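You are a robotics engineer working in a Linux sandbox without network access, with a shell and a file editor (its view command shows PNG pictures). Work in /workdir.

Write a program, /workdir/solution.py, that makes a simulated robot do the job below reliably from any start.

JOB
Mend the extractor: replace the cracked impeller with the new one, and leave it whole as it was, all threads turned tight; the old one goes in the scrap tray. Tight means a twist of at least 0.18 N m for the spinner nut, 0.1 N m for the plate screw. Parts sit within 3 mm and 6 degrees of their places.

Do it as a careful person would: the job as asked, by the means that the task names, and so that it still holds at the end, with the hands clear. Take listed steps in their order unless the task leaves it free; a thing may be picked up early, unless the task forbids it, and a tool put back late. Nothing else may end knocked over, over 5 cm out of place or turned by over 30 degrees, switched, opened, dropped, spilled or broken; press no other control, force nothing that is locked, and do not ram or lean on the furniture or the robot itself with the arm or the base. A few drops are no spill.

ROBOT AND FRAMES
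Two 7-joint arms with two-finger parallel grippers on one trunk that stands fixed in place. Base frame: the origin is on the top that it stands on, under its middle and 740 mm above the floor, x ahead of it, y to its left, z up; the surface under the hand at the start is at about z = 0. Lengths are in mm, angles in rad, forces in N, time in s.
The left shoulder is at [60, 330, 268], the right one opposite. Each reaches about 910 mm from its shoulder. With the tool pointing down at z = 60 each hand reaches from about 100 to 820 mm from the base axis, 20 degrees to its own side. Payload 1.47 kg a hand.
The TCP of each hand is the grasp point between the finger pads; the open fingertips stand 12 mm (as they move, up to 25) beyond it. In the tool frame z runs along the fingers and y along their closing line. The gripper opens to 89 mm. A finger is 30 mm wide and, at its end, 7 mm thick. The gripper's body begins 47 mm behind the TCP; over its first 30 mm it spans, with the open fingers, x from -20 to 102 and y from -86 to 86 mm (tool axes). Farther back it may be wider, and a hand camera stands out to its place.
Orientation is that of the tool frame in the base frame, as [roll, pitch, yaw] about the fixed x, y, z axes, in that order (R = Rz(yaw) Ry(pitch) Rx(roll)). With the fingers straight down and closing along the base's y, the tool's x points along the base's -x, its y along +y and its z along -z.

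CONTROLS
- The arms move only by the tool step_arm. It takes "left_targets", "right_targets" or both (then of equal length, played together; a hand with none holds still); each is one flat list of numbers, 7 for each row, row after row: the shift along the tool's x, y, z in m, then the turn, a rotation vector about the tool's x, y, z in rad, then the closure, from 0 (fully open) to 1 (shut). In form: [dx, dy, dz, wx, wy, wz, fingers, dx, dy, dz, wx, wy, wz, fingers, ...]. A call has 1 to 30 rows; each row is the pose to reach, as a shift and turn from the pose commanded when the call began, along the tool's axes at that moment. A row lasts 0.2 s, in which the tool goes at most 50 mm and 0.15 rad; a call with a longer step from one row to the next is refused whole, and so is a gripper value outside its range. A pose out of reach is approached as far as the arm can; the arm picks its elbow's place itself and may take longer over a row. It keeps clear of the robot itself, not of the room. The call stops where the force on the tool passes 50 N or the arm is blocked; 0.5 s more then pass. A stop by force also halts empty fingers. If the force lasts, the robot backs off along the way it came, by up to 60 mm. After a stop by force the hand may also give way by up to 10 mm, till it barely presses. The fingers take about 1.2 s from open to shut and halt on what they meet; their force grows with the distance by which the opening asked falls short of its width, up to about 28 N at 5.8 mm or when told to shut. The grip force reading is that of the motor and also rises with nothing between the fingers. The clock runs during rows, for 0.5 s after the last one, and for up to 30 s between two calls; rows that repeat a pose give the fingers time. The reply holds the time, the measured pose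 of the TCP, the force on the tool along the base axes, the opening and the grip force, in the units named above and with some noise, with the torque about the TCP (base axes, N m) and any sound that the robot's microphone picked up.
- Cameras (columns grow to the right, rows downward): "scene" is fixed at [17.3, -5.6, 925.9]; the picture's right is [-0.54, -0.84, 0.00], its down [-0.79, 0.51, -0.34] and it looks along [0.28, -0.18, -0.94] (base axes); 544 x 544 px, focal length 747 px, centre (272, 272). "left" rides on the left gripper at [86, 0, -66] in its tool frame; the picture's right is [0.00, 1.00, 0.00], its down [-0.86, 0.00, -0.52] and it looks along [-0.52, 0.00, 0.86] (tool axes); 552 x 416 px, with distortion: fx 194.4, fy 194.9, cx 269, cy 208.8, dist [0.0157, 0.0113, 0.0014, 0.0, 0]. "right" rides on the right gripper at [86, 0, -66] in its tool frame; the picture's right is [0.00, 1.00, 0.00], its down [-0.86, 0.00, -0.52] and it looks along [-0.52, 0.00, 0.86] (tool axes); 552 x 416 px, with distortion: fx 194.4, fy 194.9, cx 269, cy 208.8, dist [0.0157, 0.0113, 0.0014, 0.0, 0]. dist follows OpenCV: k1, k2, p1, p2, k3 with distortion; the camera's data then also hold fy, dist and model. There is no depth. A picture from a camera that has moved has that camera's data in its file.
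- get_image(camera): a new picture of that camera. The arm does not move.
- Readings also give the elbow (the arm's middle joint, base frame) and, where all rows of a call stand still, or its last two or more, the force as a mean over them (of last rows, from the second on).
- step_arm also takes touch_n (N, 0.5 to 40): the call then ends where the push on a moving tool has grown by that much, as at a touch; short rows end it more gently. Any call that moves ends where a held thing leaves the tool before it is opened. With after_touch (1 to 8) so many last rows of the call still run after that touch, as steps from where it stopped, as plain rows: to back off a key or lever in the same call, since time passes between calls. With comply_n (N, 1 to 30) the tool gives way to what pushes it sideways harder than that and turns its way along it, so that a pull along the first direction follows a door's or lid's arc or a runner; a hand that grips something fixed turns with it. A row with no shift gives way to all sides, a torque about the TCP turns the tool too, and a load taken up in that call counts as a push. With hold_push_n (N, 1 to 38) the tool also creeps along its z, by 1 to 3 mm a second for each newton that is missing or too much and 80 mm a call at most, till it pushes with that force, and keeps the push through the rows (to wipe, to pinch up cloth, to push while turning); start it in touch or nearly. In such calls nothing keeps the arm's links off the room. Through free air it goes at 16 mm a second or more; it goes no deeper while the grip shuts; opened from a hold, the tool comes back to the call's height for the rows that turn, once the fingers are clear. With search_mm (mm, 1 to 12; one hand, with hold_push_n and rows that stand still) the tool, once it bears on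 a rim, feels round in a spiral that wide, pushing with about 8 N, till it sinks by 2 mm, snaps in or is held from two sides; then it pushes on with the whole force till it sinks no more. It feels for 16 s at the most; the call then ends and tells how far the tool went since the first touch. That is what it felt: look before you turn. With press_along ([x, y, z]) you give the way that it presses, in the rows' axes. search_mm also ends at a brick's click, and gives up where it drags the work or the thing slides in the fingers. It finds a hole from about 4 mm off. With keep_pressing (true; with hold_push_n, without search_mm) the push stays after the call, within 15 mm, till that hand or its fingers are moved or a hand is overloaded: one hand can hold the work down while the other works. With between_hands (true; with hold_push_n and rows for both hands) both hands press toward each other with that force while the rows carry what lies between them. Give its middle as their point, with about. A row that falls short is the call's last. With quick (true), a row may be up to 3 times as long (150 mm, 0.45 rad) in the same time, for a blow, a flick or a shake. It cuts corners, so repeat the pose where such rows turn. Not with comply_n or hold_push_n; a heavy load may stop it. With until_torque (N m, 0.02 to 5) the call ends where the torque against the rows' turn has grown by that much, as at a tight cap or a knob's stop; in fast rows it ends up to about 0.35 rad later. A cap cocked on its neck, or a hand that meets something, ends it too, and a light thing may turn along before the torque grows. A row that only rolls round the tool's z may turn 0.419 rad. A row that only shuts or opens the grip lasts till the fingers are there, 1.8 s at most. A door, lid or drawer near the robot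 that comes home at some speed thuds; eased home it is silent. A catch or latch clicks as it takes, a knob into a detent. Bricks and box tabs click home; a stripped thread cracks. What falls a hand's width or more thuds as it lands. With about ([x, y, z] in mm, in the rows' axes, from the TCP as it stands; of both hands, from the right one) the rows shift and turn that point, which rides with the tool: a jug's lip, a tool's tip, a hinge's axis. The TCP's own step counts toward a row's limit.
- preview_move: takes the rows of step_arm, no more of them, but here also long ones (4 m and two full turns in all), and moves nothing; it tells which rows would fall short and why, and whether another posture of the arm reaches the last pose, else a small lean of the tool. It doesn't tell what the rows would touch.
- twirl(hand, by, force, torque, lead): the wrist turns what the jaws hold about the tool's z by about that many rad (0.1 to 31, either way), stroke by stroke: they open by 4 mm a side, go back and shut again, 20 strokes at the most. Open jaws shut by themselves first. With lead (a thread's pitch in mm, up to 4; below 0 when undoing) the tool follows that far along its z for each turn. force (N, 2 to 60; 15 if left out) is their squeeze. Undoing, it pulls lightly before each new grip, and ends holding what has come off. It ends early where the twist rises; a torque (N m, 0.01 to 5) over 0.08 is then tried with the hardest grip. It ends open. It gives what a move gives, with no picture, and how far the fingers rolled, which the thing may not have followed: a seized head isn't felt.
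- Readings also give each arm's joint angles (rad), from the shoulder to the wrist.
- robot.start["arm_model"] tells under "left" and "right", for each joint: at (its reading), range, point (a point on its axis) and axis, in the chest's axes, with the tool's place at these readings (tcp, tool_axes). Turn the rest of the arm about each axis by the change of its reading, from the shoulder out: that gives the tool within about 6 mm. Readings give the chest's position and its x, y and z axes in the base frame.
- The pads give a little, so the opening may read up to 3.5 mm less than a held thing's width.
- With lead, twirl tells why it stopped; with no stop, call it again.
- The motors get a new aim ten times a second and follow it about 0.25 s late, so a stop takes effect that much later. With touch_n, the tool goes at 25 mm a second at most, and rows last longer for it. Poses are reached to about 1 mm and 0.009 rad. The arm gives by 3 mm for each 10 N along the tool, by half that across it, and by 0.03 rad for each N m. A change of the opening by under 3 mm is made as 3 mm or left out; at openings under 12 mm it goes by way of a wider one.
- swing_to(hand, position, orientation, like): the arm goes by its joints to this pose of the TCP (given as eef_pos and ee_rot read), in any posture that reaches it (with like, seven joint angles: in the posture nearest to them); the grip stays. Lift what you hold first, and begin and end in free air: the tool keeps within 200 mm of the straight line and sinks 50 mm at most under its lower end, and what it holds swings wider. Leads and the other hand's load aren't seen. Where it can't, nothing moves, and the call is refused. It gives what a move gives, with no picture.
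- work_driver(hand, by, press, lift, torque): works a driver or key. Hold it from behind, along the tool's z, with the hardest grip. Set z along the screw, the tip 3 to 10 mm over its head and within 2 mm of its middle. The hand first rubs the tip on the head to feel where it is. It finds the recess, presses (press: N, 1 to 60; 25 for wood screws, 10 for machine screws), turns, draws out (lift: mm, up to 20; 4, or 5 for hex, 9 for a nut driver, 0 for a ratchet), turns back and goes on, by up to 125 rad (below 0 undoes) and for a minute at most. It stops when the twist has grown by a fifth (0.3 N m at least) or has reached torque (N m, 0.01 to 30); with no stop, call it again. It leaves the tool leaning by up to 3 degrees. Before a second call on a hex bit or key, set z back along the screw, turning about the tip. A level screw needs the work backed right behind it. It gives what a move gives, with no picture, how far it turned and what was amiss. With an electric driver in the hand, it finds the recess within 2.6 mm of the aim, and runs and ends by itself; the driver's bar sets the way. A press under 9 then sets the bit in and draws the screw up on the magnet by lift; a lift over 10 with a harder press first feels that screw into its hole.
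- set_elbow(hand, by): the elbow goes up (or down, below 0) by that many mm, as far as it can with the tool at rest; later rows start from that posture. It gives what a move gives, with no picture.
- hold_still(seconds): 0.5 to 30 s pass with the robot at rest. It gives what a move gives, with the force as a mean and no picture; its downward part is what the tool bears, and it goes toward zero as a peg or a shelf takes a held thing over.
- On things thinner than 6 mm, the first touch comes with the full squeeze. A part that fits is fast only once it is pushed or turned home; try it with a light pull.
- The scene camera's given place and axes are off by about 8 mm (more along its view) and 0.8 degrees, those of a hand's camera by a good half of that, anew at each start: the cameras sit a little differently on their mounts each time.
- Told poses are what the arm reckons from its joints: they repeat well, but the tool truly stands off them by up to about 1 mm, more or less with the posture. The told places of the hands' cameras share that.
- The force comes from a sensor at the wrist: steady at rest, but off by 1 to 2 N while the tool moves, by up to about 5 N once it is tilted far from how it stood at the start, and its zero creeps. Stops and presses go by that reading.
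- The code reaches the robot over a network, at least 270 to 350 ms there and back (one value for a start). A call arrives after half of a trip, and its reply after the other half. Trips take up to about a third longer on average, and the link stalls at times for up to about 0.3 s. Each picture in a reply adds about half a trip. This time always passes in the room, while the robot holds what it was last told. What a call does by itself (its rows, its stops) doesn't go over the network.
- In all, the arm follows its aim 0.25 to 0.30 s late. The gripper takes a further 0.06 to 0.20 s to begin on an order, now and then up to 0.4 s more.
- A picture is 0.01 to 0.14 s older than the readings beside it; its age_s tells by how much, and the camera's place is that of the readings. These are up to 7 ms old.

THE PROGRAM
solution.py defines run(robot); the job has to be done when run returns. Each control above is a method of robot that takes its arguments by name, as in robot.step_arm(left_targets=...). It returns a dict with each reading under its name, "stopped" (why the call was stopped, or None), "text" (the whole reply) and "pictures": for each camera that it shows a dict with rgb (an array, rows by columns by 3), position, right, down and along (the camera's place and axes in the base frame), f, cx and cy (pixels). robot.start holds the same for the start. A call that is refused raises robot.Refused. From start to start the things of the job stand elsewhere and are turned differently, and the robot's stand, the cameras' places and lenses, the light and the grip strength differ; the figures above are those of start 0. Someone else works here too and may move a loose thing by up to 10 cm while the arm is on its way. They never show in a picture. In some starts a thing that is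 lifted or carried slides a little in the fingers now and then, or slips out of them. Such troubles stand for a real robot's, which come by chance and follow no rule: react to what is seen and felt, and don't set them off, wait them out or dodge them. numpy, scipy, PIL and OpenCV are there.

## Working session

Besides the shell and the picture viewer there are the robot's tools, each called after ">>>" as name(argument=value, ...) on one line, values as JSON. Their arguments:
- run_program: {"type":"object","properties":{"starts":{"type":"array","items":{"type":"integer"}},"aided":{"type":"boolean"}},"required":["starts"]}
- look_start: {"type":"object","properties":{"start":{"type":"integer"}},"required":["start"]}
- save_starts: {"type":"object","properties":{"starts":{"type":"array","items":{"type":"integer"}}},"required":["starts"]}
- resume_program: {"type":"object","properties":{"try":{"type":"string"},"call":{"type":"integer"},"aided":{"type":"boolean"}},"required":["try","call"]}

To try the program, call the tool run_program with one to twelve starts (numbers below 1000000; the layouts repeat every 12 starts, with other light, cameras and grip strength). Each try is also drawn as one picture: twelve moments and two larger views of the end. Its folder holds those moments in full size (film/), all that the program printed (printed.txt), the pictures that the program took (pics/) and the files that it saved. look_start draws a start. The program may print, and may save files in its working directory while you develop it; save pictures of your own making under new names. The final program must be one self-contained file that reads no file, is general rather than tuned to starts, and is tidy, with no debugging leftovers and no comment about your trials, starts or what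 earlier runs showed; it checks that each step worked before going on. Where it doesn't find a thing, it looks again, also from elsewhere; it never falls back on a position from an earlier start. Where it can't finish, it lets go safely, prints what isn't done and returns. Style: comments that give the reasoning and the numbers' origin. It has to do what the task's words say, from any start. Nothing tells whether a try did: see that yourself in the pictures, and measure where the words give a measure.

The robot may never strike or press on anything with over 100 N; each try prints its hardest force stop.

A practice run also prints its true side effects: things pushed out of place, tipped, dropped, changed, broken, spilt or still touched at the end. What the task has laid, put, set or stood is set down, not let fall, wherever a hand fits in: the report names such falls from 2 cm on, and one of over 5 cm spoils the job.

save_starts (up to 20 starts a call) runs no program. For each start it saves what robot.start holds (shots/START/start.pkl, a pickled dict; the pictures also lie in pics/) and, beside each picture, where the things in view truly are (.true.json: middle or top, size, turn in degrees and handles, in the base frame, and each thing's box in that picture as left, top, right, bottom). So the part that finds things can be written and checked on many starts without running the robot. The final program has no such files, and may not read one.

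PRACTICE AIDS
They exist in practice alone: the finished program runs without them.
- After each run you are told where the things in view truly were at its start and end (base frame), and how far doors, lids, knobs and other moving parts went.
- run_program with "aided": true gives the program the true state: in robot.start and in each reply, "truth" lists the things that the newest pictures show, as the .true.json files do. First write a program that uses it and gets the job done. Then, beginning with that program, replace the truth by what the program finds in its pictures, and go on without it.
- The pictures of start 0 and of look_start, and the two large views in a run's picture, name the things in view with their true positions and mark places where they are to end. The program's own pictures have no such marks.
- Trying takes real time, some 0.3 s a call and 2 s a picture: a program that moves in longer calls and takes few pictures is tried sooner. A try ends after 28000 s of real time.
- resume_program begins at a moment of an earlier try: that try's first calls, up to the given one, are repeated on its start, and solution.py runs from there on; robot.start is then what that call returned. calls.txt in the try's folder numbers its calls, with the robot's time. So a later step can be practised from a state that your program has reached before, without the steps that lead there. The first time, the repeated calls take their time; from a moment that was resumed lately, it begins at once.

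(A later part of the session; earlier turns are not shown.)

```bash
cd /workdir; cat src/g_job.py
```

```text
# ---------------------------------------------------------------------------------- the job

STROKE_OPENING = 40.0  # the fingers between two strokes on the nut, 6 mm off it on each side


class Job(Hands):
    """The steps of the repair. Each can be tried again after it went wrong part of the way."""

    def __init__(self, robot):
        super().__init__(robot)
        self.levels = [SCREW_IN, SCREW_IN]  # how high each screw stands
        self.turns = [0.0, 0.0]  # how far each has been undone
        self.tight = [True, True]
        self.caught = [False, False]  # whether it may hang by the very start of its thread
        self.slid = np.zeros(6)  # how far the fan was slid to make room
        self.driver_turn = 0.0  # the hand's yaw on the driver, from the stand's
        self.barred = None  # (arm, part) where that arm found no way to the part's place

    # ------------------------------------------------------------------------------ getting to know the table

    def survey(self):
        """Finds everything from above, then calibrates both cameras on the grille."""
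        views = {arm: [] for arm in self.arms}
        order = sorted(self.arms, key=lambda arm: abs(arm.aim[1]))
        for arm in order:
            arm.move(at_height(arm.aim, max(arm.aim[2], 330)))  # over the driver and the easel
        for turn in (0.0, 0.8, -0.8):
            for arm in order:
                for y, yaw in ((110, 0.15), (330, -0.45)):
                    if self.travel(arm, pose((300, y * arm.side), 390, (yaw + turn) * arm.side), OPEN, alone=False):
                        views[arm].append(arm.look())
            everything = sum(views.values(), [])
            fan, score = search(everything, self.grille, self.grille.home, MAP[0, 0] / 2 + MAP[-1, -1] / 2, (330, 640))
            self.stand.pose, votes = find_stand(everything, self.stand)
            scores = [score]
            for part in (self.new, self.tray):
                part.pose, score = search(everything, part, 0, MAP[0, 0] / 2 + MAP[-1, -1] / 2, (330, 640))
                scores.append(score)
            if min(scores) > 0.35 and votes > 0.9:
                break
        else:
            raise Trouble("the fan, the new impeller, the tray or the driver is not to be seen")
        self.housing.pose = at_height(fan, 0)
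        self.room.survey(everything)
        for arm in order[::-1]:
            views[arm] += self.calibrate(arm, views[arm])
        everything = sum(views.values(), [])
        self.housing.pose = find_spout(everything, self.housing.pose)
        for part in (self.new, self.tray, self.stand):
            part.pose, _ = fit(everything, part, part.pose)
        self.room.survey(everything)

    def calibrate(self, arm, earlier):
        """Fits the camera's mounting to pictures of the grille from several sides and heights.

        The earlier pictures were taken from far to its side, and so fix the camera's turn about the tool.
        """
        views, far, seems_at, last = [], [], [], self.grille.at
        for turn, z in ((0.0, 300), (1.7, 240), (0.6, 150), (-0.6, 150), (-1.7, 240)):
            for ahead in (0, 50, 100):  # farther out, where the mast or an arm's base is near
                goal = pose(last[:2] + [ahead, 0], z, arm.azimuth(last) + turn)
                if self.room.clearance(arm, goal, OPEN)[0] > 12 and self.travel(arm, goal):
                    views.append(arm.look())
                    if z > 200:  # closer up, a camera's error is enough to take one louvre for the next
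                        at, share = seeming_pose(views[-1], self.grille, last, 25 if far else 130)
                        if share > 0.8:
                            far.append(views[-1])
                            seems_at.append(at)
                            last = at_height(at, last[2])
                    break
        share = 0
        if len(far) > 1:
            last, _ = fit(far, self.grille, last, seems_at=seems_at)
            last, share = fit(views, self.grille, last, reach=4, seems_at=[last] * len(views))
        if share < 0.8:
            raise Trouble(f"the {arm.name} camera's pictures of the grille don't agree")
        last, _ = fit(views + earlier, self.grille, last, reach=3, seems_at=[last] * len(views + earlier))
        self.housing.pose = at_height(last, 0)
        return views

    # ------------------------------------------------------------------------------ planning

    def swings(self, arm, held, axis, heights):
        """Ranges of yaw, of three, two and one quarter turns, in which the arm can turn a load at that axis."""
        yaws = arm.azimuth(axis) + np.arange(-16, 17) * QUARTER / 8
        grip = inverse(held)
        room = np.min([self.room.clearance(arm, [compose(pose(axis, z, yaw), grip) for yaw in yaws], STROKE_OPENING,
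                                           self.housing.pose) for z in heights], 0)
        for quarters in (3, 2, 1):
            worst = ndimage.minimum_filter1d(room, 8 * quarters + 1, mode="constant", cval=-np.inf)
            best = np.argmax(np.minimum(worst, 30) - 0.1 * np.abs(yaws - yaws[16]))
            if worst[best] > 12:
                yield yaws[best - 4 * quarters], yaws[best + 4 * quarters]

    def driver_choices(self):
        """Ways to grip the driver with which both screws can be turned by half a turn or more at a stroke.

        The hand leans away from its own shoulder where the stand is close to it.
        """
        found = []
        for arm in self.arms:
            for lean in (0.0, 0.15, 0.3, 0.45):
                held = inverse(pose((0, 0), self.driver.grip_height, 0, (lean, 0)))
                swing = min(np.ptp(next(self.swings(arm, held, place(self.housing.pose, (*screw, 0)), (SCREW_IN, CARRY)), 0))
                            for screw in SCREWS)
                if swing > 3:
                    found += [(merit + 4 * swing - 40 * lean - 8 * (lean > 0), arm, tool) for tool, room, merit
                              in zip(*self.grips(arm, self.driver, self.driver.at, lean)) if room > 5]
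        return best_first(found)

    def presses(self, arm, tool):
        """Poses in which the other hand can hold the spout down while this one grips the grille there."""
        found = []
        outward = self.housing.pose[3] + QUARTER
        tip = place(self.housing.pose, (SPOUT[0], SPOUT[1], SPOUT_TOP))
        for lean in (0.4, 0.55):
            for turn in (-2.2, -QUARTER, -0.95, 0.95, QUARTER, 2.2):
                corner = (7 * abs(np.sin(turn)) + 13 * abs(np.cos(turn))) * np.sin(lean)  # it touches first
                press = pose(tip, tip[2] + corner, arm.other.unwound(tip, outward + turn), lean * heading(outward))
                press[:3] = place(press, (0, 0, finger_reach(0)))
                poses = [press, compose(press, pose((0, 0), HOVER, 0))]
                room = min(self.room.clearance(arm.other, poses, 0, self.housing.pose,
                                               (tool + [0, 0, up, 0, 0, 0], self.grille.grip_width)).min() for up in (0, 25))
                if room > 5:
                    found.append((min(room, 25) - 3 * abs(press[3] - arm.other.azimuth(tip)) - 20 * lean, press))
        return sorted(found, key=lambda way: -way[0])

    def grille_choices(self):
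        """Grips on the grille that leave the other hand a way to the spout.

        Fingers that close along the spout's line are best at keeping the fan from tipping.
        """
        found, arms = [], [arm for arm in self.arms if self.can_park(arm, self.grille)]
        for rank, (arm, tool) in enumerate(self.choices(self.grille, leans=[0.0])):
            for merit, press in self.presses(arm, tool)[:1] if arm in arms else []:
                found.append((merit - 2 * rank + 15 * abs(np.cos(tool[3] - self.housing.pose[3])), arm, tool, press))
        for arm, tool, press in best_first(found):
            above = compose(press, pose((0, 0), HOVER, 0))
            if any(self.room.routes(arm.other, arm.other.rest, above, OPEN, (tool, self.grille.grip_width))):
                yield arm, tool

    def workable(self, at):
        """Whether the grille and the screws can be reached with the fan at that pose."""
        real, self.housing.pose = self.housing.pose, at
        fine = bool(self.driver_choices()) and any(self.grille_choices())
        self.housing.pose = real
        return fine

    # ------------------------------------------------------------------------------ the fan as a whole

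    def slide_fan(self, way):
        """Slides the closed fan over the table by the grille's boss."""
        def end(_):
            return at_height(self.housing.pose + way[-1], self.grille.home)

        arm = self.fetch(self.grille, lambda: self.choices(self.grille, end, (0.0, 0.2, 0.3, 0.4)))
        start = self.housing.pose
        try:
            arm.play(polyline(arm.aim + way, 5), touch_n=15)  # it slides with 5 N
        finally:
            self.housing.pose = pose(arm.load_pose(), 0, start[3])
            self.slid[:2] += (self.housing.pose - start)[:2]
            self.release(arm)
        expected = self.housing.pose
        self.locate(arm, self.housing)
        self.slid[:2] += (self.housing.pose - expected)[:2]

    def make_room(self):
        """Where the fan stands too close to the robot, slides it to the nearest spot with room to spare."""
        for _ in range(3):
            for way in self.room.slides(self.housing, 11):
                spare = 8 if len(way) > 1 else 2  # a slide ends some mm off
                ends = [self.housing.pose + way[-1] + pose(spare * heading(k * QUARTER), 0, 0) for k in range(4)]
                if not np.any(way[-1] % 20) and all(map(self.workable, ends)):
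                    break
            else:
                raise Trouble("there is no room to work on the fan")
            if len(way) == 1:
                return
            self.slide_fan(way)
        raise Trouble("the fan doesn't slide to where there is room")

    def restore_fan(self):
        if np.linalg.norm(self.slid) > 12:
            way = min(self.room.slides(self.housing, 4), key=lambda way: np.linalg.norm(way[-1] + self.slid))
            if len(way) > 1:
                self.slide_fan(way)
        if np.linalg.norm(self.slid) > 30:
            raise Trouble("the fan is not back where it stood")

    # ------------------------------------------------------------------------------ the grille

    def take_off_grille(self):
        """The catch can hold more than the fan weighs, so the other hand holds the spout down."""
        if not self.closed:
            return self.put_aside(self.grille)
        self.make_room()
        arm = self.fetch(self.grille, self.grille_choices)
        holder, start = arm.other, arm.aim
        for _, press in self.presses(arm, arm.aim)[:4]:
            above = compose(press, pose((0, 0), HOVER, 0))
            if self.travel(holder, above, 0, [press], alone=False):
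                break
        else:
            raise Trouble("the other hand doesn't get to the spout")
        if not holder.move(compose(press, pose((0, 0), -6, 0)), 5, touch_n=4) or abs(holder.aim[2] - press[2]) > 5:
            raise Trouble("the other hand missed the spout")
        holder.wait(4, hold_push_n=15)
        idle = arm.push
        for _ in range(10):
            arm.rise(3, 1.5)
            if "pop" in arm.reply["text"] or (arm.pose[2] > start[2] + 5 and idle - arm.push < 3):
                self.closed = False
                break
        else:
            arm.move(start, 3)
        holder.move(above, 8)
        if self.closed:
            raise Trouble("the grille doesn't come off")
        self.retire(holder)
        self.lift(arm)
        self.park(arm)

    def put_aside(self, part):
        """Takes a part that is free off the fan."""
        if not part.aside:
            arms = [arm for arm in self.arms if self.can_park(arm, part)]
            arm = self.fetch(part, lambda: (way for way in self.choices(part) if way[0] in arms))
            self.lift(arm, CARRY + 8)  # the screws hang out below the plate
            self.park(arm)

    def put_on_grille(self):
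        if self.closed:
            return
        arm, at = self.bring_square(self.grille)
        self.seat(arm, at, RIM + 4, 6)
        for force in (3, 3, 12, 22, 32, 38):
            if force == 3:
                self.wiggle(arm, 1.2, 0.014)
            else:
                arm.wait(8, hold_push_n=force)
            if "snap" in arm.reply["text"]:
                break
        else:
            arm.move(arm.pose, 2)
            raise Trouble("the grille doesn't snap in")
        arm.move(arm.pose, 2)
        self.closed = True
        self.release(arm)

    def bring_square(self, part):
        """Brings the plate or grille over the housing, which is measured first: they will hide it."""
        def choices():
            return self.choices(part, lambda _: at_height(self.housing.pose, part.home))

        for arm, tool in islice(choices(), 4):
            over = compose(at_height(self.housing.pose, part.home), compose(inverse(part.at), tool))
            if self.travel(arm, pose(over, 140, arm.unwound(over, over[3])), OPEN):
                self.locate(arm, self.housing)
                break
        arm = self.fetch(part, choices)
        if part is self.plate and part.aside:
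            self.centre_screws(arm)
        self.lift(arm)
        at = self.bring_handily(arm, at_height(self.housing.pose, part.home))
        if at is None:
            raise Trouble(f"there is no way to the housing with the {part.name}")
        self.check_load(arm)
        return arm, at

    # ------------------------------------------------------------------------------ threads

    def begin_strokes(self, arm, axis, heights, undo):
        """Carries the load over the axis, to the start of the widest stroke there is room for."""
        for swing in self.swings(arm, arm.held, axis, heights):
            start, end = swing if undo else swing[::-1]
            stroke = arm.carrying(line(pose(axis, heights[0], start), pose(axis, heights[0], end), turn=QUARTER))
            if self.travel(arm, arm.carrying(pose(axis, CARRY, start)), then=stroke):
                return start, end
        raise Trouble(f"there is no room to turn the {arm.load.name}")

    def tighten(self, arm, end, step, press, torque):
        """Turns the load clockwise toward the yaw end; tells whether the twist reached that torque twice in a row.

        Only a twist that is felt on the move counts: at rest the fan creeps round and takes it off.
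        """
        def bites(yaw, step):
            return arm.roll(yaw, step, hold_push_n=press, until_torque=max(torque - arm.twist, torque / 2))

        while arm.load_yaw > end + 0.03:
            if bites(max(end, arm.load_yaw - 2.4), step):  # as far as fits into one call
                arm.wait(2, hold_push_n=press)
                if bites(arm.load_yaw - 0.4, 0.05):
< truncated lines 294-378 >
...     aside = 18 * np.sign(np.sin(self.housing.pose[3] - start) + 1e-9)  # the shaft mustn't hide the screw
        axis = self.gauge_driver(arm, SCREW_HEAD, pose(spot(), self.levels[k], 0), pose(spot(aside), PLATE_TOP, start))
        if np.linalg.norm(arm.held[:3]) > self.driver.grip_height + 17:  # the fingers are then on its cap
            raise Trouble("the driver has slid too far down the fingers")
        arm.align(arm.carrying(pose(axis, SCREW_OUT + SCREW_RECESS + 3, start)))
        return axis, start, end

    def enter_recess(self, arm, axis, level, undo):
        arm.tare()
        self.lower(arm, pose(axis, level, 0))
        arm.wait(2, hold_push_n=7)
        # A twist to and fro would make a free screw catch its thread and jam.
        free = level > SCREW_OUT - 1.5
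        if arm.load_pose()[2] > level + 1.5 and not (free and undo):
            self.wiggle(arm, 1.0, 0 if free else 0.2, 4)

    def leave_recess(self, arm, axis, level):
        """Slowly, lest the tip take a free screw along."""
        arm.move(arm.carrying(pose(axis, max(arm.load_pose()[2], level) + SCREW_RECESS + 3, arm.load_yaw)), 2)

    def turn_screw(self, arm, k, undo):
        """Turns a screw free or tight; gives up where the tip's height shows that it left the recess or slid.

        Strokes of whole quarter turns keep the cross in line with its recess.
        """
        caught, self.caught[k] = self.caught[k], False
        axis, start, end = self.aim_driver(arm, k, undo)
        if caught:  # a screw that has only just caught its thread jams, but runs true once it is further in
            arm.roll(min(start + np.pi, end), 0.4)
            self.enter_recess(arm, axis, self.levels[k], False)
            arm.roll(start, 0.2, hold_push_n=7, until_torque=0.15)
            self.turns[k] = SCREW_TURNS - 1.2
            self.leave_recess(arm, axis, self.levels[k])
            arm.roll(start, 0.4)
        turn, done = (end - start) / (2 * np.pi), False
        for stroke in range(int((SCREW_TURNS + 2.5) / abs(turn))):
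            level = self.levels[k]
            self.enter_recess(arm, axis, level, undo)
            if undo:  # from 0.3 N m on the fan turns along, which only the first loosening may take
                self.tight[k] = False
                bites = arm.roll(end, 0.4, hold_push_n=7, until_torque=0.15 if level > SCREW_IN + 2 else 0.5)
            else:  # fast rows overshoot, so they are kept for where the screw is far from home
                near = level + SCREW_PITCH * turn < SCREW_IN + 1
                bites = self.tighten(arm, end, 0.12 if near else 0.4, 9, 0.16)
            tip = arm.load_pose()[2]
            top = tip > SCREW_OUT - 1.5
            lost = stroke > 0 and abs(tip - np.clip(level + SCREW_PITCH * turn, SCREW_IN, SCREW_OUT)) > 1.5
            if not lost:
                self.levels[k] = np.clip(tip, SCREW_IN, SCREW_OUT)
                # The count of turns has to agree with the height, but a free screw rises no further.
                shown, turns = (tip - SCREW_IN) / SCREW_PITCH, self.turns[k] + (arm.load_yaw - start) / (2 * np.pi)
                self.turns[k] = np.clip(turns, shown - 0.6, np.inf if top else shown + 0.7)
                self.tight[k] = not undo and bites and tip < SCREW_IN + 1.2
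                self.caught[k] = undo and bites and top
                done = self.turns[k] >= SCREW_TURNS and not self.caught[k] if undo else self.tight[k]
            if bites and top and not undo:  # it went in askew
                arm.roll(start, 0.2, hold_push_n=4, until_torque=0.15)
            self.leave_recess(arm, axis, level)
            if lost or done or bites:
                break
            arm.roll(start, 0.4)
        arm.move(arm.carrying(pose(axis, CARRY, arm.load_yaw)), 2)
        return done

    def nut_holds(self, arm):
        """Whether the nut is on its thread: a pull of 2 mm then takes about 5 N."""
        start = arm.pose
        arm.play([at_height(arm.aim, start[2] + up) for up in (0, 1, 2.2, 2.2, 2.2)])
        holds = arm.pose[2] < start[2] + 1.2
        if holds:
            arm.move(at_height(arm.aim, start[2]))
        return holds

    def regrip_nut(self, arm, axis, yaw):
        arm.grip(STROKE_OPENING)
        arm.held = inverse(pose((0, 0), self.nut.grip_height, 0))
        arm.move(arm.carrying(pose(axis, self.nut.seat[2], arm.load_yaw)))
        arm.roll(yaw, 0.4)
        arm.tare()
        arm.grip(0)
        if abs(arm.width - self.nut.grip_width) > 3:
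            raise Trouble("the fingers lost the nut")

    def nut_swing(self, arm):
        held = inverse(pose((0, 0), self.nut.grip_height, 0))
        return next(self.swings(arm, held, self.housing.pose, (self.nut.home, CARRY)), None)

    def grip_nut(self):
        """Grips the nut on its shaft at the start of an undoing stroke; returns the arm and that stroke's yaws."""
        def choices():
            ways = best_first([(np.ptp(swing) - arm.radius(self.housing.pose) / 1000, arm, swing)
                               for arm in self.arms for swing in [self.nut_swing(arm)] if swing])
            height = self.nut.seat[2] + self.nut.grip_height
            return [(arm, pose(self.housing.pose, height, swing[0])) for arm, swing in ways]

        arm = self.fetch(self.nut, choices)
        swing = self.nut_swing(arm)
        if swing is None:
            raise Trouble("there is no room to turn the nut")
        return arm, swing

    def take_off_nut(self):
        nut = self.nut
        if not self.nut_on:
            return self.put_aside(nut)
        arm, (start, end) = self.grip_nut()
        axis, climb = self.housing.pose, NUT_PITCH * (end - start) / (2 * np.pi)
        # The push keeps the fan from turning along while the nut breaks loose.
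        arm.wait(3, hold_push_n=12)
        arm.roll(start + 0.7, 0.07, hold_push_n=12)
        arm.move(at_height(arm.aim, arm.pose[2]))
        for _ in range(int(NUT_PITCH * (NUT_TURNS + 3) / climb)):
            arm.roll(end, 0.4, climb)
            nut.seat[2] = min(nut.seat[2] + climb, nut.home + NUT_PITCH * NUT_TURNS)
            if not self.nut_holds(arm):
                self.nut_on = False
                self.lift(arm)
                return self.park(arm)
            self.regrip_nut(arm, axis, start)
        raise Trouble("the spinner nut doesn't come off")

    def start_nut(self):
        """Brings the nut to the shaft and turns it till its thread has caught; returns as grip_nut does."""
        nut = self.nut

        def choices():
            ways = self.choices(nut, lambda _: at_height(self.housing.pose, nut.home))
            return (way for way in ways if self.nut_swing(way[0]))

        arm = self.fetch(nut, choices)
        self.lift(arm)
        for _ in range(3):
            start, end = self.begin_strokes(arm, self.housing.pose, (nut.home, CARRY), False)
            self.locate(arm, self.housing)
            if self.over(arm, self.housing.pose, CARRY):
                break
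        self.check_load(arm)
        axis, nut.seat[2] = self.housing.pose, nut.home + NUT_PITCH * NUT_TURNS
        for radius in (0, 1.0, 1.8, 2.6):
            arm.align(arm.carrying(pose(axis, SHAFT_TOP + 4, start)))
            self.lower(arm, pose(axis, nut.seat[2], start))
            if radius:
                self.wiggle(arm, radius)
            arm.roll(end, 0.3, hold_push_n=4, until_torque=0.25)
            if self.nut_holds(arm):
                nut.seat[2] += NUT_PITCH * (end - start) / (2 * np.pi)
                self.nut_on = True
                return arm, self.nut_swing(arm) or (end, start)
            arm.rise(SHAFT_TOP + 4 - arm.load_pose()[2], 3)
            arm.roll(start, 0.4)
        raise Trouble("the spinner nut doesn't catch its thread")

    def put_on_nut(self):
        nut = self.nut
        arm, (end, start) = self.grip_nut() if self.nut_on else self.start_nut()
        axis, climb = self.housing.pose, NUT_PITCH * (end - start) / (2 * np.pi)
        for _ in range(int(NUT_PITCH * (NUT_TURNS + 2) / -climb)):
            self.regrip_nut(arm, axis, start)
            near = nut.seat[2] + climb < nut.home + 0.6 * NUT_PITCH
            tight = self.tighten(arm, end, 0.1 if near else 0.4, 10, 0.22)
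            nut.seat[2] = max(nut.seat[2] + NUT_PITCH * (arm.load_yaw - start) / (2 * np.pi), nut.home)
            arm.move(at_height(arm.aim, arm.pose[2]))
            if tight:
                self.release(arm)
                if nut.seat[2] < nut.home + 2 * NUT_PITCH:
                    return
                self.take_off_nut()
                raise Trouble("the spinner nut binds before it is down")
        raise Trouble("the spinner nut doesn't go tight")

    # ------------------------------------------------------------------------------ plate and impellers

    def take_off_plate(self):
        self.turn_screws(undo=True)
        try:
            self.put_aside(self.plate)
        except Stuck:  # a screw still holds by its last turn
            self.caught = [True, True]
            raise

    def centre_screws(self, arm):
        """Slides the plate over the table along a shrinking spiral, which sweeps its screws to their holes' middles.

        They stand up to 2 mm off there, and one that hangs over 1.5 mm off misses its boss and topples.
        """
        spiral = np.zeros((84, 6))
        spiral[:, :2] = (np.linspace(3.6, 0.5, 84) * heading(np.arange(84) * QUARTER / 2)).T
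        arm.play([*(arm.aim + spiral), arm.aim, arm.aim])

    def put_on_plate(self):
        if self.plate.pose is not None:
            arm, at = self.bring_square(self.plate)
            self.seat(arm, at, RIM + 2.5, 2)
            self.release(arm)

    def tray_spot(self, arm):
        """The place in the tray that lies handiest for the arm, 10 mm or more from the tray's walls."""
        spots = place(self.tray.pose, [(x, y, 0) for x in (0, -18, 18) for y in (0, -8, 8)])
        return pose(min(spots, key=lambda spot: abs(arm.radius(spot) - HANDY)), TRAY_FLOOR, 0)

    def bring_round(self, part, target, end):
        """Fetches an impeller and brings it over the pose end(arm) in the tray or housing, which is then measured."""
        def choices():
            return (way for way in self.choices(part, end) if self.barred != (way[0], part))

        if not any(choices()):  # no one grip will do at both ends, so it is set down between the arms
            arm = self.fetch(part, lambda: self.choices(part, leans=(0.0, 0.2, 0.4) if part.aside else (0.0, 0.2)))
            self.lift(arm)
            self.park(arm, pose((HANDY, 0), 0, 0))
            self.barred = self.barred if any(choices()) else None
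        arm = self.fetch(part, choices)
        self.lift(arm)
        for _ in range(3):
            at = self.bring_handily(arm, end(arm))
            if at is None:
                self.barred = arm, part
                raise Trouble(f"there is no way to the {target.name} with the {part.name}")
            self.locate(arm, target)
            if self.over(arm, end(arm), CARRY):
                self.check_load(arm, exact=target is self.housing)
                return arm, pose(end(arm), at[2], at[3])
        raise Trouble(f"the {target.name} doesn't stay in one place")

    def scrap_old(self):
        arm, at = self.bring_round(self.old, self.tray, self.tray_spot)
        arm.move(arm.carrying(at_height(at, 45)), 12)
        if self.lower(arm, at) > 6:
            raise Trouble("the old impeller doesn't go down into the tray")
        self.release(arm, TRAY_FLOOR)

    def put_in_new(self):
        arm, at = self.bring_round(self.new, self.housing, lambda _: at_height(self.housing.pose, self.new.home))
        self.seat(arm, at, RIM + 4, 4)
        self.release(arm)

    # ------------------------------------------------------------------------------ the whole

    def free_hands(self):
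        """After a trouble: puts away what is held and takes both hands back to their rests."""
        for arm in self.arms:
            arm.move(arm.pose)
        for arm in self.arms:
            part = arm.load
            if part is None:
                if arm.aim[2] < 200:
                    arm.rise(HOVER, 10)
            elif abs(arm.width - part.grip_width) > 4:
                self.fallen, arm.load = (arm, part, arm.load_pose()), None
                arm.grip(part.opening)
                arm.rise(HOVER + 20, 10)
            elif part is self.driver:
                arm.rise(max(POST_TOP + 15 - arm.load_pose()[2], 1), 3)
                self.stow_driver(arm)
            elif self.fastened(part):
                self.release(arm)
            else:
                self.lift(arm)
                self.park(arm)
        if self.fallen:
            self.find_fallen(*self.fallen)
            self.fallen = None
        for arm in sorted(self.arms, key=lambda arm: -np.hypot(*arm.aim[4:])):  # a leaning hand is the outer one
            self.retire(arm)

    def let_go(self):
        """The last resort: sets down what is still held right where it is."""
        for arm in self.arms:
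            if arm.load:
                self.lower(arm, pose((0, 0), 0, 0))
                self.release(arm, 0)

    def steps(self):
        return [("finding the things", self.survey),
                ("taking off the grille", self.take_off_grille),
                ("undoing the plate screws", lambda: self.turn_screws(undo=True)),
                ("taking off the plate", self.take_off_plate),
                ("taking off the spinner nut", self.take_off_nut),
                ("putting the cracked impeller in the tray", self.scrap_old),
                ("putting in the new impeller", self.put_in_new),
                ("tightening the spinner nut", self.put_on_nut),
                ("putting on the plate", self.put_on_plate),
                ("tightening the plate screws", lambda: self.turn_screws(undo=False)),
                ("snapping on the grille", self.put_on_grille),
                ("sliding the fan back", self.restore_fan),
                ("taking the hands clear", self.free_hands)]

    def works(self, name, step):
        try:
            step()
        except (Trouble, self.arms[0].robot.Refused) as trouble:
            print(f"While {name}: {trouble}.")
            return False
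        return True

    def attempt(self, name, step):
        for _ in range(6):
            if self.works(name, step):
                return True
            if not any(self.works("freeing the hands", self.free_hands) for _ in range(3)):
                self.works("letting go", self.let_go)
                break
        return False


def run(robot):
    job = Job(robot)
    steps = job.steps()
    for done, (name, step) in enumerate(steps):
        if not job.attempt(name, step):
            print("Not done: " + "; ".join(name for name, _ in steps[done:]) + ".")
            return
    print("The new impeller is in, the extractor is whole, and the cracked impeller is in the tray.")
```

```bash
cd /workdir; sed -n 290,382p src/g_job.py
```

```text
        while arm.load_yaw > end + 0.03:
            if bites(max(end, arm.load_yaw - 2.4), step):  # as far as fits into one call
                arm.wait(2, hold_push_n=press)
                if bites(arm.load_yaw - 0.4, 0.05):
                    return True
        return False

    def take_driver(self):
        """Draws the driver from its stand. If it slides in the fingers, it goes straight back for a new grip."""
        arm = self.fetch(self.driver, self.driver_choices)
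        start, width = arm.aim, arm.width
        self.driver_turn = start[3] - self.stand.pose[3]
        self.lift(arm, POST_TOP + 15)
        try:
            self.check_load(arm)
            if abs(arm.width - width) > 0.5 or arm.load_pose()[2] < POST_TOP + 7:
                raise Trouble("the driver slid in the fingers")
        except Trouble:
            if arm.width > self.driver.grip_width / 2:
                arm.move(start, 5, touch_n=10)
                if arm.pose[2] < start[2] + 40:  # the tip is well inside the bore
                    self.release(arm)
            raise
        return arm

    def gauge_driver(self, arm, mark, at, beside):
        """Stands the driver's tip beside a mark, and measures both in one picture; returns the mark's pose.

        The touch gives the tip's height, which the camera can hardly tell from its place.
        """
        self.check_load(arm)
        arm.move(arm.carrying(at_height(beside, beside[2] + 14)))
        self.lower(arm, at_height(beside, beside[2] - 6))
        arm.wait(4, hold_push_n=5)
        view, stands = arm.look(), arm.load_pose()
        arm.rise(16, 6)
        whole = Part("driver", 17, 205, QUARTER, self.driver.edges + TIP)
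        tip, share = fit([view], whole, at_height(stands, beside[2]), np.array([4, 2, 0, 0.02, 0.04, 0.005]), 5)
        found, seen = fit([view], mark, at, np.array([1, 1, 1, 0, 0, 0]), 4)
        if abs(stands[2] - beside[2]) > 8 or min(share, seen) < AGREE:
            raise Trouble(f"the driver's tip and the {mark.name} are not where they should be")
        arm.held = compose(inverse(view.tool), tip)
        return found

    def stow_driver(self, arm):
        def bore():
            at = self.driver.at
            return pose(at, at[2], arm.unwound(at, at[3] + self.driver_turn + aside))

        for _ in range(3):
            for aside in (0, 0.3, -0.3):
                if self.bring(arm, bore(), POST_TOP + 15):
                    break
            else:
                raise Trouble("there is no way back to the stand")
            self.locate(arm, self.stand)
            if self.over(arm, bore(), POST_TOP + 15):
                break
        mouth = at_height(bore(), POST_TOP)
        mouth[:2] = self.gauge_driver(arm, BORE_MOUTH, mouth, compose(mouth, pose((0, 10), 0, 0)))[:2]
        self.seat(arm, at_height(mouth, POST_TOP - 15), POST_TOP + 4)
        # The bore is long and close, so it takes some force to set a leaning driver upright.
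        for radius in (0, 2, 4):
            if radius:
                self.wiggle(arm, radius, force=6)
            if self.lower(arm, at_height(mouth, self.driver.home), 10) < 6:
                return self.release(arm)
        raise Trouble("the driver sticks in its stand")

    def turn_screws(self, undo):
        todo = [k for k in (0, 1) if (self.turns[k] < SCREW_TURNS or self.caught[k] if undo else not self.tight[k])]
        if todo:
            arm = self.take_driver()
            for k in todo:
                if not any(self.turn_screw(arm, k, undo) for _ in range(5)):
                    raise Trouble("a plate screw doesn't " + ("come out" if undo else "go tight"))
            self.stow_driver(arm)

    def aim_driver(self, arm, k, undo):
        """Sets the driver's tip over a screw; returns the screw's axis and the yaws at which a stroke starts and ends."""
        def spot(aside=0.0):
            return place(self.housing.pose, (SCREWS[k][0], SCREWS[k][1] + aside, 0))

        for _ in range(3):
            start, end = self.begin_strokes(arm, spot(), (SCREW_IN, CARRY), undo)
            self.locate(arm, self.housing)
            if self.over(arm, spot(), CARRY):
                break
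        aside = 18 * np.sign(np.sin(self.housing.pose[3] - start) + 1e-9)  # the shaft mustn't hide the screw
        axis = self.gauge_driver(arm, SCREW_HEAD, pose(spot(), self.levels[k], 0), pose(spot(aside), PLATE_TOP, start))
        if np.linalg.norm(arm.held[:3]) > self.driver.grip_height + 17:  # the fingers are then on its cap
            raise Trouble("the driver has slid too far down the fingers")
        arm.align(arm.carrying(pose(axis, SCREW_OUT + SCREW_RECESS + 3, start)))
```

```bash
cd /workdir; cat src/f_hands.py
```

```text
# ---------------------------------------------------------------------------------- handling

HOVER = 66.0  # over a grip: the fingertips then clear even the driver's cap
CARRY = 78.0  # a load's underside on its way: over the housing's rim and every loose part
AGREE = 0.5   # share of a part's edge points that must agree for it to count as seen
SURE = 0.7    # and for one picture to prove that it has moved: two sides of four fit in a wrong place too
HANDY = 330.0  # from its own base, where a hand has the most room to turn


def best_first(ways):
    """Sorts (merit, ...) tuples and drops the merits."""
    return [way[1:] for way in sorted(ways, key=lambda way: -way[0])]


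class Hands:
    """Finding, fetching, carrying and placing the parts, with whichever arm has the room."""

    def __init__(self, robot):
        left, right = self.arms = Arm(robot, "left"), Arm(robot, "right")
        left.other, right.other = right, left
        parts = make_parts()
        self.housing, self.grille, self.plate, self.nut, self.old, self.new, self.tray, self.stand, self.driver = parts
        self.room = Room(self.arms, parts)
        self.closed = self.nut_on = True
        self.fallen = None  # (arm, part, where it was missed) until that part is found again

    # ------------------------------------------------------------------------------ moving

    def travel(self, arm, goal, opening=None, then=(), alone=True):
        """Takes the hand to goal, if there is a clear way and the poses after it are in reach too."""
        if alone:
            self.retire(arm.other)
        other = arm.other.aim, arm.other.width
        for way in islice(self.room.routes(arm, arm.aim, goal, max(arm.width, opening or 0), other), 8):
            if arm.reaches([*way[1:], *then]):
                arm.opening = arm.opening if opening is None else opening
                # Each corner is held for a row, for the arm follows late and would cut it.
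                legs = [[*line(a, b, 25 if arm.load else 40, 0.14), b] for a, b in zip(way, way[1:]) if np.any(a != b)]
                arm.play(sum(legs, []) + [goal])
                return True
        return False

    def retire(self, arm):
        if np.linalg.norm(arm.aim[:3] - arm.rest[:3]) > 10 and not self.travel(arm, arm.rest, alone=False):
            raise Trouble(f"the {arm.name} hand has no way back to its rest")

    # ------------------------------------------------------------------------------ looking

    def look(self, arm):
        view = arm.look()
        if arm.load:
            view.hide(arm.load, arm.load_pose())
        return view

    def outlooks(self, arm, *spots):
        """Pictures from where the hand is, then of the spots from higher up, other sides and the other hand."""
        yield self.look(arm)
        for arm in [arm] if arm.load else [arm, arm.other]:
            for turn, spot in product((0.7, -0.7, 2.0, -2.0), spots):
                yaw = arm.azimuth(spot) + turn  # the camera looks back, from 190 ahead of the TCP to 280 behind
                goals = [pose(spot[:2] + ahead * heading(yaw), 300, yaw) for ahead in (60, 140, -40, -120)]
                if any(self.room.clearance(arm, goal, OPEN)[0] > 10 and self.travel(arm, goal) for goal in goals):
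                    yield self.look(arm)

    def locate(self, arm, part):
        """Measures where the part, or what it sits in, now is; someone may have moved it by 100 mm."""
        if part.pose is None:
            return self.locate(arm, part.host)
        shape = self.grille if part is self.housing and self.closed else part
        last, views = at_height(part.pose, part.pose[2] + (shape.home if shape is not part else 0)), []
        for view in self.outlooks(arm, last):
            views.append(view)
            guess, _ = search(views, shape, last[2], last, 130 * min(len(views), 4) ** 0.5)
            guess[3] = last[3] + (wrap(guess[3] - last[3], shape.period) if shape.period else 0)
            found, share = max((fit(views, shape, start) for start in (last, guess)), key=lambda result: result[1])
            if share > (AGREE if len(views) > 1 or np.linalg.norm((found - last)[:2]) < 4 else SURE):
                part.pose = at_height(found, part.pose[2])
                return None
        raise Trouble(f"the {part.name} is not to be seen")

    def fastened(self, part):
        return part is self.grille and self.closed or part is self.nut and self.nut_on

    def find_fallen(self, arm, part, missed):
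        """Looks for a part that slipped out on its way: it may be back in its place, on the table or on the fan."""
        part.pose = None
        home, way = part.at, missed - arm.taken_at
        if part is self.driver:  # the next grip shows whether it slid back down its bore
            if np.hypot(*(missed - home)[:2]) > 5:
                raise Trouble("the driver has fallen over")
            return
        part.pose = pose(missed, 0, missed[3])
        spots, views = [missed, arm.taken_at] if np.hypot(*way[:2]) > 100 else [missed], []
        for view in self.outlooks(arm, *spots):
            for other in (self.grille, self.plate, self.nut, self.old, self.new):
                if other.aside and other is not part:
                    view.hide(other, other.pose)
            views.append(view)
            if len(views) <= len(spots):  # it takes two pictures to tell the height
                continue
            half = np.abs(way[:2]) / 2 + 90 + 20 * len(views)
            guesses = [search(views, part, z, missed - way / 2, half)[0] for z in (0, home[2], SHAFT_TOP, RIM)]
            found, share = max((fit(views, part, guess, FALLEN) for guess in guesses), key=lambda result: result[1])
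            seated, seated_share = fit(views, part, home)
            back = seated_share > max(share - 0.1, AGREE) and np.linalg.norm((seated - home)[:3]) < 4
            if back and (self.fastened(part) or part not in (self.grille, self.nut)):
                part.pose = None
                return
            if share > AGREE:
                found[3] = missed[3] + (wrap(found[3] - missed[3], part.period) if part.period else 0)
                part.pose = pose(found, 0, found[3]) if found[2] < 6 else found
                return
        raise Trouble(f"the {part.name} fell and is not to be seen")

    def check_load(self, arm, exact=True):
        """Measures how the load lies in the fingers, where it may have slid. Only an exact job needs to see it."""
        part, view = arm.load, arm.look()
        grip = pose((0, 0), part.grip_height, -arm.held[3])

        def merit(result):  # of two fits that are about as good, the one that moved less
            moved = compose(result[0], grip) - compose(compose(view.tool, arm.held), grip)
            return result[1] - 0.02 * min(np.linalg.norm(moved[:3]), 6) - np.hypot(*moved[4:])

        # A slide down the fingers looks much like one toward the camera, so it is the last thing tried.
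        for slides in ([(0, 0), (-6, 0), (6, 0)], [(x, z) for x in (0, -6, 6) for z in (0, 6, -6, -12, -18)]):
            guesses = [compose(view.tool, arm.held + [x, 0, z, 0, 0, 0]) for x, z in slides]
            found, share = max((fit([view], part, guess, play, 10, about=grip) for guess in guesses
                                for play in (part.play * [1, 1, 1, 1, 0, 0], part.play)), key=merit)
            if share > AGREE:
                break
        if abs(arm.width - part.grip_width) > 4 or exact and share < 0.4:
            raise Trouble(f"the {part.name} is not in the hand as it should be")
        if share >= 0.4:
            arm.held = compose(inverse(view.tool), found)

    # ------------------------------------------------------------------------------ gripping

    def grips(self, arm, part, at, lean=0.0):
        """Tool poses that grip the part at that pose, the room that each has, and how handy each is."""
        height = at[2] + part.grip_height + 12 * abs(lean)  # a leaning fingertip dips with its corner
        yaws = arm.unwound(at, at[3] + part.grip_turns)
        tools = np.array([pose(at, height, yaw, lean * heading(yaw)) for yaw in yaws])
        room = np.min([self.room.clearance(arm, tools + [0, 0, up, 0, 0, 0], part.opening, [at, part.at])
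                       for up in (0, 90)], 0)
        strain = 4 * np.abs(yaws - arm.azimuth(at)) + np.abs(arm.radius(at) - HANDY) / 40
        return tools, room, np.minimum(room, 30) - strain

    def choices(self, part, end=None, leans=(0.0, 0.12, 0.22)):
        """Ways (arm, tool pose) to grip the part that will also do at the pose end(arm), the best first.

        Near its own base an arm has room only if the hand leans away from it.
        """
        for lean in leans:
            found = []
            for arm in self.arms:
                tools, room, merit = self.grips(arm, part, part.at, lean)
                if end:  # a round part may be turned at will on its way
                    _, end_room, end_merit = self.grips(arm, part, end(arm), lean)
                    room = np.minimum(room, end_room if part.period else end_room.max())
                    merit = merit + (end_merit if part.period else end_merit.max())
                at_work = np.linalg.norm(arm.aim[:3] - arm.rest[:3]) > 10
                found += [(m + 5 * at_work, arm, tool) for m, r, tool in zip(merit, room, tools) if r > 5]
            yield from best_first(found)[:8]

    def fetch(self, part, choices):
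        """Grips the part in the first of choices() that can be reached; returns the arm."""
        for _ in range(4):
            before = part.at
            for arm, tool in islice(choices(), 24):
                if self.travel(arm, at_height(tool, tool[2] + HOVER), part.opening, [tool]):
                    break
            else:
                raise Trouble(f"no hand can reach the {part.name}")
            grip = compose(inverse(before), tool)
            self.locate(arm, part)
            tool = compose(part.at, grip)
            tool[3] = arm.aim[3] + wrap(tool[3] - arm.aim[3])
            hover = at_height(tool, tool[2] + HOVER)
            if np.linalg.norm(hover[:3] - arm.aim[:3]) > 12 or abs(hover[3] - arm.aim[3]) > 0.15:
                continue  # it isn't where it was: choose and look again
            arm.align(hover)
            if not arm.rise(-HOVER, 5, touch_n=5):
                arm.grip(0)
                if abs(arm.width - part.grip_width) < 3:
                    at = part.at
                    if part is self.driver or not part.period:  # these count their yaw from the hand's
                        at[3] = tool[3]
                    arm.load, arm.held, arm.taken_at = part, compose(inverse(tool), at), at
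                    arm.held[3] = wrap(arm.held[3])
                    return arm
                arm.grip(part.opening)
            arm.move(hover, 10)
        raise Trouble(f"the fingers don't get hold of the {part.name}")

    def lift(self, arm, to=CARRY):
        """Lifts the load, the first 24 mm gently. What is held back is set down again and let go."""
        part, start = arm.load, arm.aim
        if arm.rise(24, 2.5, touch_n=7):
            arm.move(start, 2.5)
            if not part.aside:
                self.closed |= part is self.grille
                self.nut_on |= part is self.nut
            self.release(arm, 0 if part.aside else None)
            raise Stuck(f"the {part.name} doesn't come free")
        part.pose = None
        arm.rise(max(to - arm.load_pose()[2], 1), 12)

    # ------------------------------------------------------------------------------ placing

    def bring(self, arm, at, height=CARRY):
        """Carries the load to that height over the pose."""
        return self.travel(arm, arm.carrying(at_height(at, height)), then=[arm.carrying(at)])

    def bring_handily(self, arm, at):
        """Carries the load over the pose, with a yaw that suits the arm; returns that pose, or None."""
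        if arm.load.period:
            yaws = [arm.unwound(at, at[3] - arm.held[3]) + arm.held[3]]
        else:
            tools, _, merit = self.grips(arm, arm.load, at, -arm.held[4])
            yaws = tools[np.argsort(-merit)[:5], 3]
        return next((goal for goal in (pose(at, at[2], yaw) for yaw in yaws) if self.bring(arm, goal)), None)

    def over(self, arm, at, height):
        """Whether the load hangs at that height over the pose, which a new look may have moved."""
        return np.linalg.norm(arm.load_pose()[:3] - [at[0], at[1], height]) < 12

    def lower(self, arm, at, force=3.0, step=4.0):
        """Lowers the load till it bears on something; returns how far it then is over that pose."""
        arm.rise(at[2] - 4 - arm.load_pose()[2], step, touch_n=force)
        return arm.load_pose()[2] - at[2]

    def wiggle(self, arm, radius, twist=0.0, force=3.0):
        """Presses lightly and goes once round a small circle, so that the load finds its way in."""
        angles = np.linspace(0, 2 * np.pi, 17)
        steps = np.zeros((17, 6))
        steps[:, :2], steps[:, 3] = heading(angles).T, twist * np.sin(3 * angles)
        circle = arm.carrying(compose(arm.aim, arm.held) + radius * steps)
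        arm.play(polyline([arm.aim, *circle, arm.aim], turn=0.14), hold_push_n=force)

    def settle(self, arm, at, slack=2.5):
        """Lowers the load into a close fit; where it hangs on the rim, it is wiggled in."""
        twist = 0.014 if arm.load in (self.plate, self.grille) else 0  # 1 mm at their edges
        for radius in (1.0, 1.5, 2.2, 3.0):
            if self.lower(arm, at) < slack:
                return
            self.wiggle(arm, radius, twist)
        if self.lower(arm, at) > slack:
            raise Trouble(f"the {arm.load.name} doesn't go into its place")

    def seat(self, arm, at, above, slack=2.5):
        arm.align(arm.carrying(at_height(at, above)))
        self.settle(arm, at, slack)

    def release(self, arm, loose_at=None):
        """Lets go; a part that isn't in its place keeps its pose, at the height loose_at."""
        part, at = arm.load, arm.load_pose()
        part.pose = None if loose_at is None else pose(at, loose_at, at[3])
        arm.load = None
        arm.grip(part.opening)
        arm.rise(HOVER, 15)

    def can_park(self, arm, part):
        """Whether the arm has some choice of spots for the part."""
        return len(list(islice(self.room.free_spots(arm, part, arm.rest, -part.grip_turns[0]), 6))) == 6

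    def park(self, arm, near=None):
        """Sets the load down on a free spot of the table."""
        part = arm.load
        for at in islice(self.room.free_spots(arm, part, arm.aim if near is None else near, arm.held[3]), 0, 60, 4):
            if self.room.table_room(at[None]) and self.bring(arm, at):
                self.check_load(arm, exact=False)
                arm.move(arm.carrying(at_height(at, 50)), 15)
                if self.lower(arm, at) < SCREW_HANG + 3:
                    return self.release(arm, 0)
                arm.move(arm.carrying(at_height(at, CARRY)), 15)
                self.room.table &= np.linalg.norm(MAP - at[:3], axis=-1) > part.half[0]  # something lies there
        raise Trouble(f"there is no free spot for the {part.name}")
```

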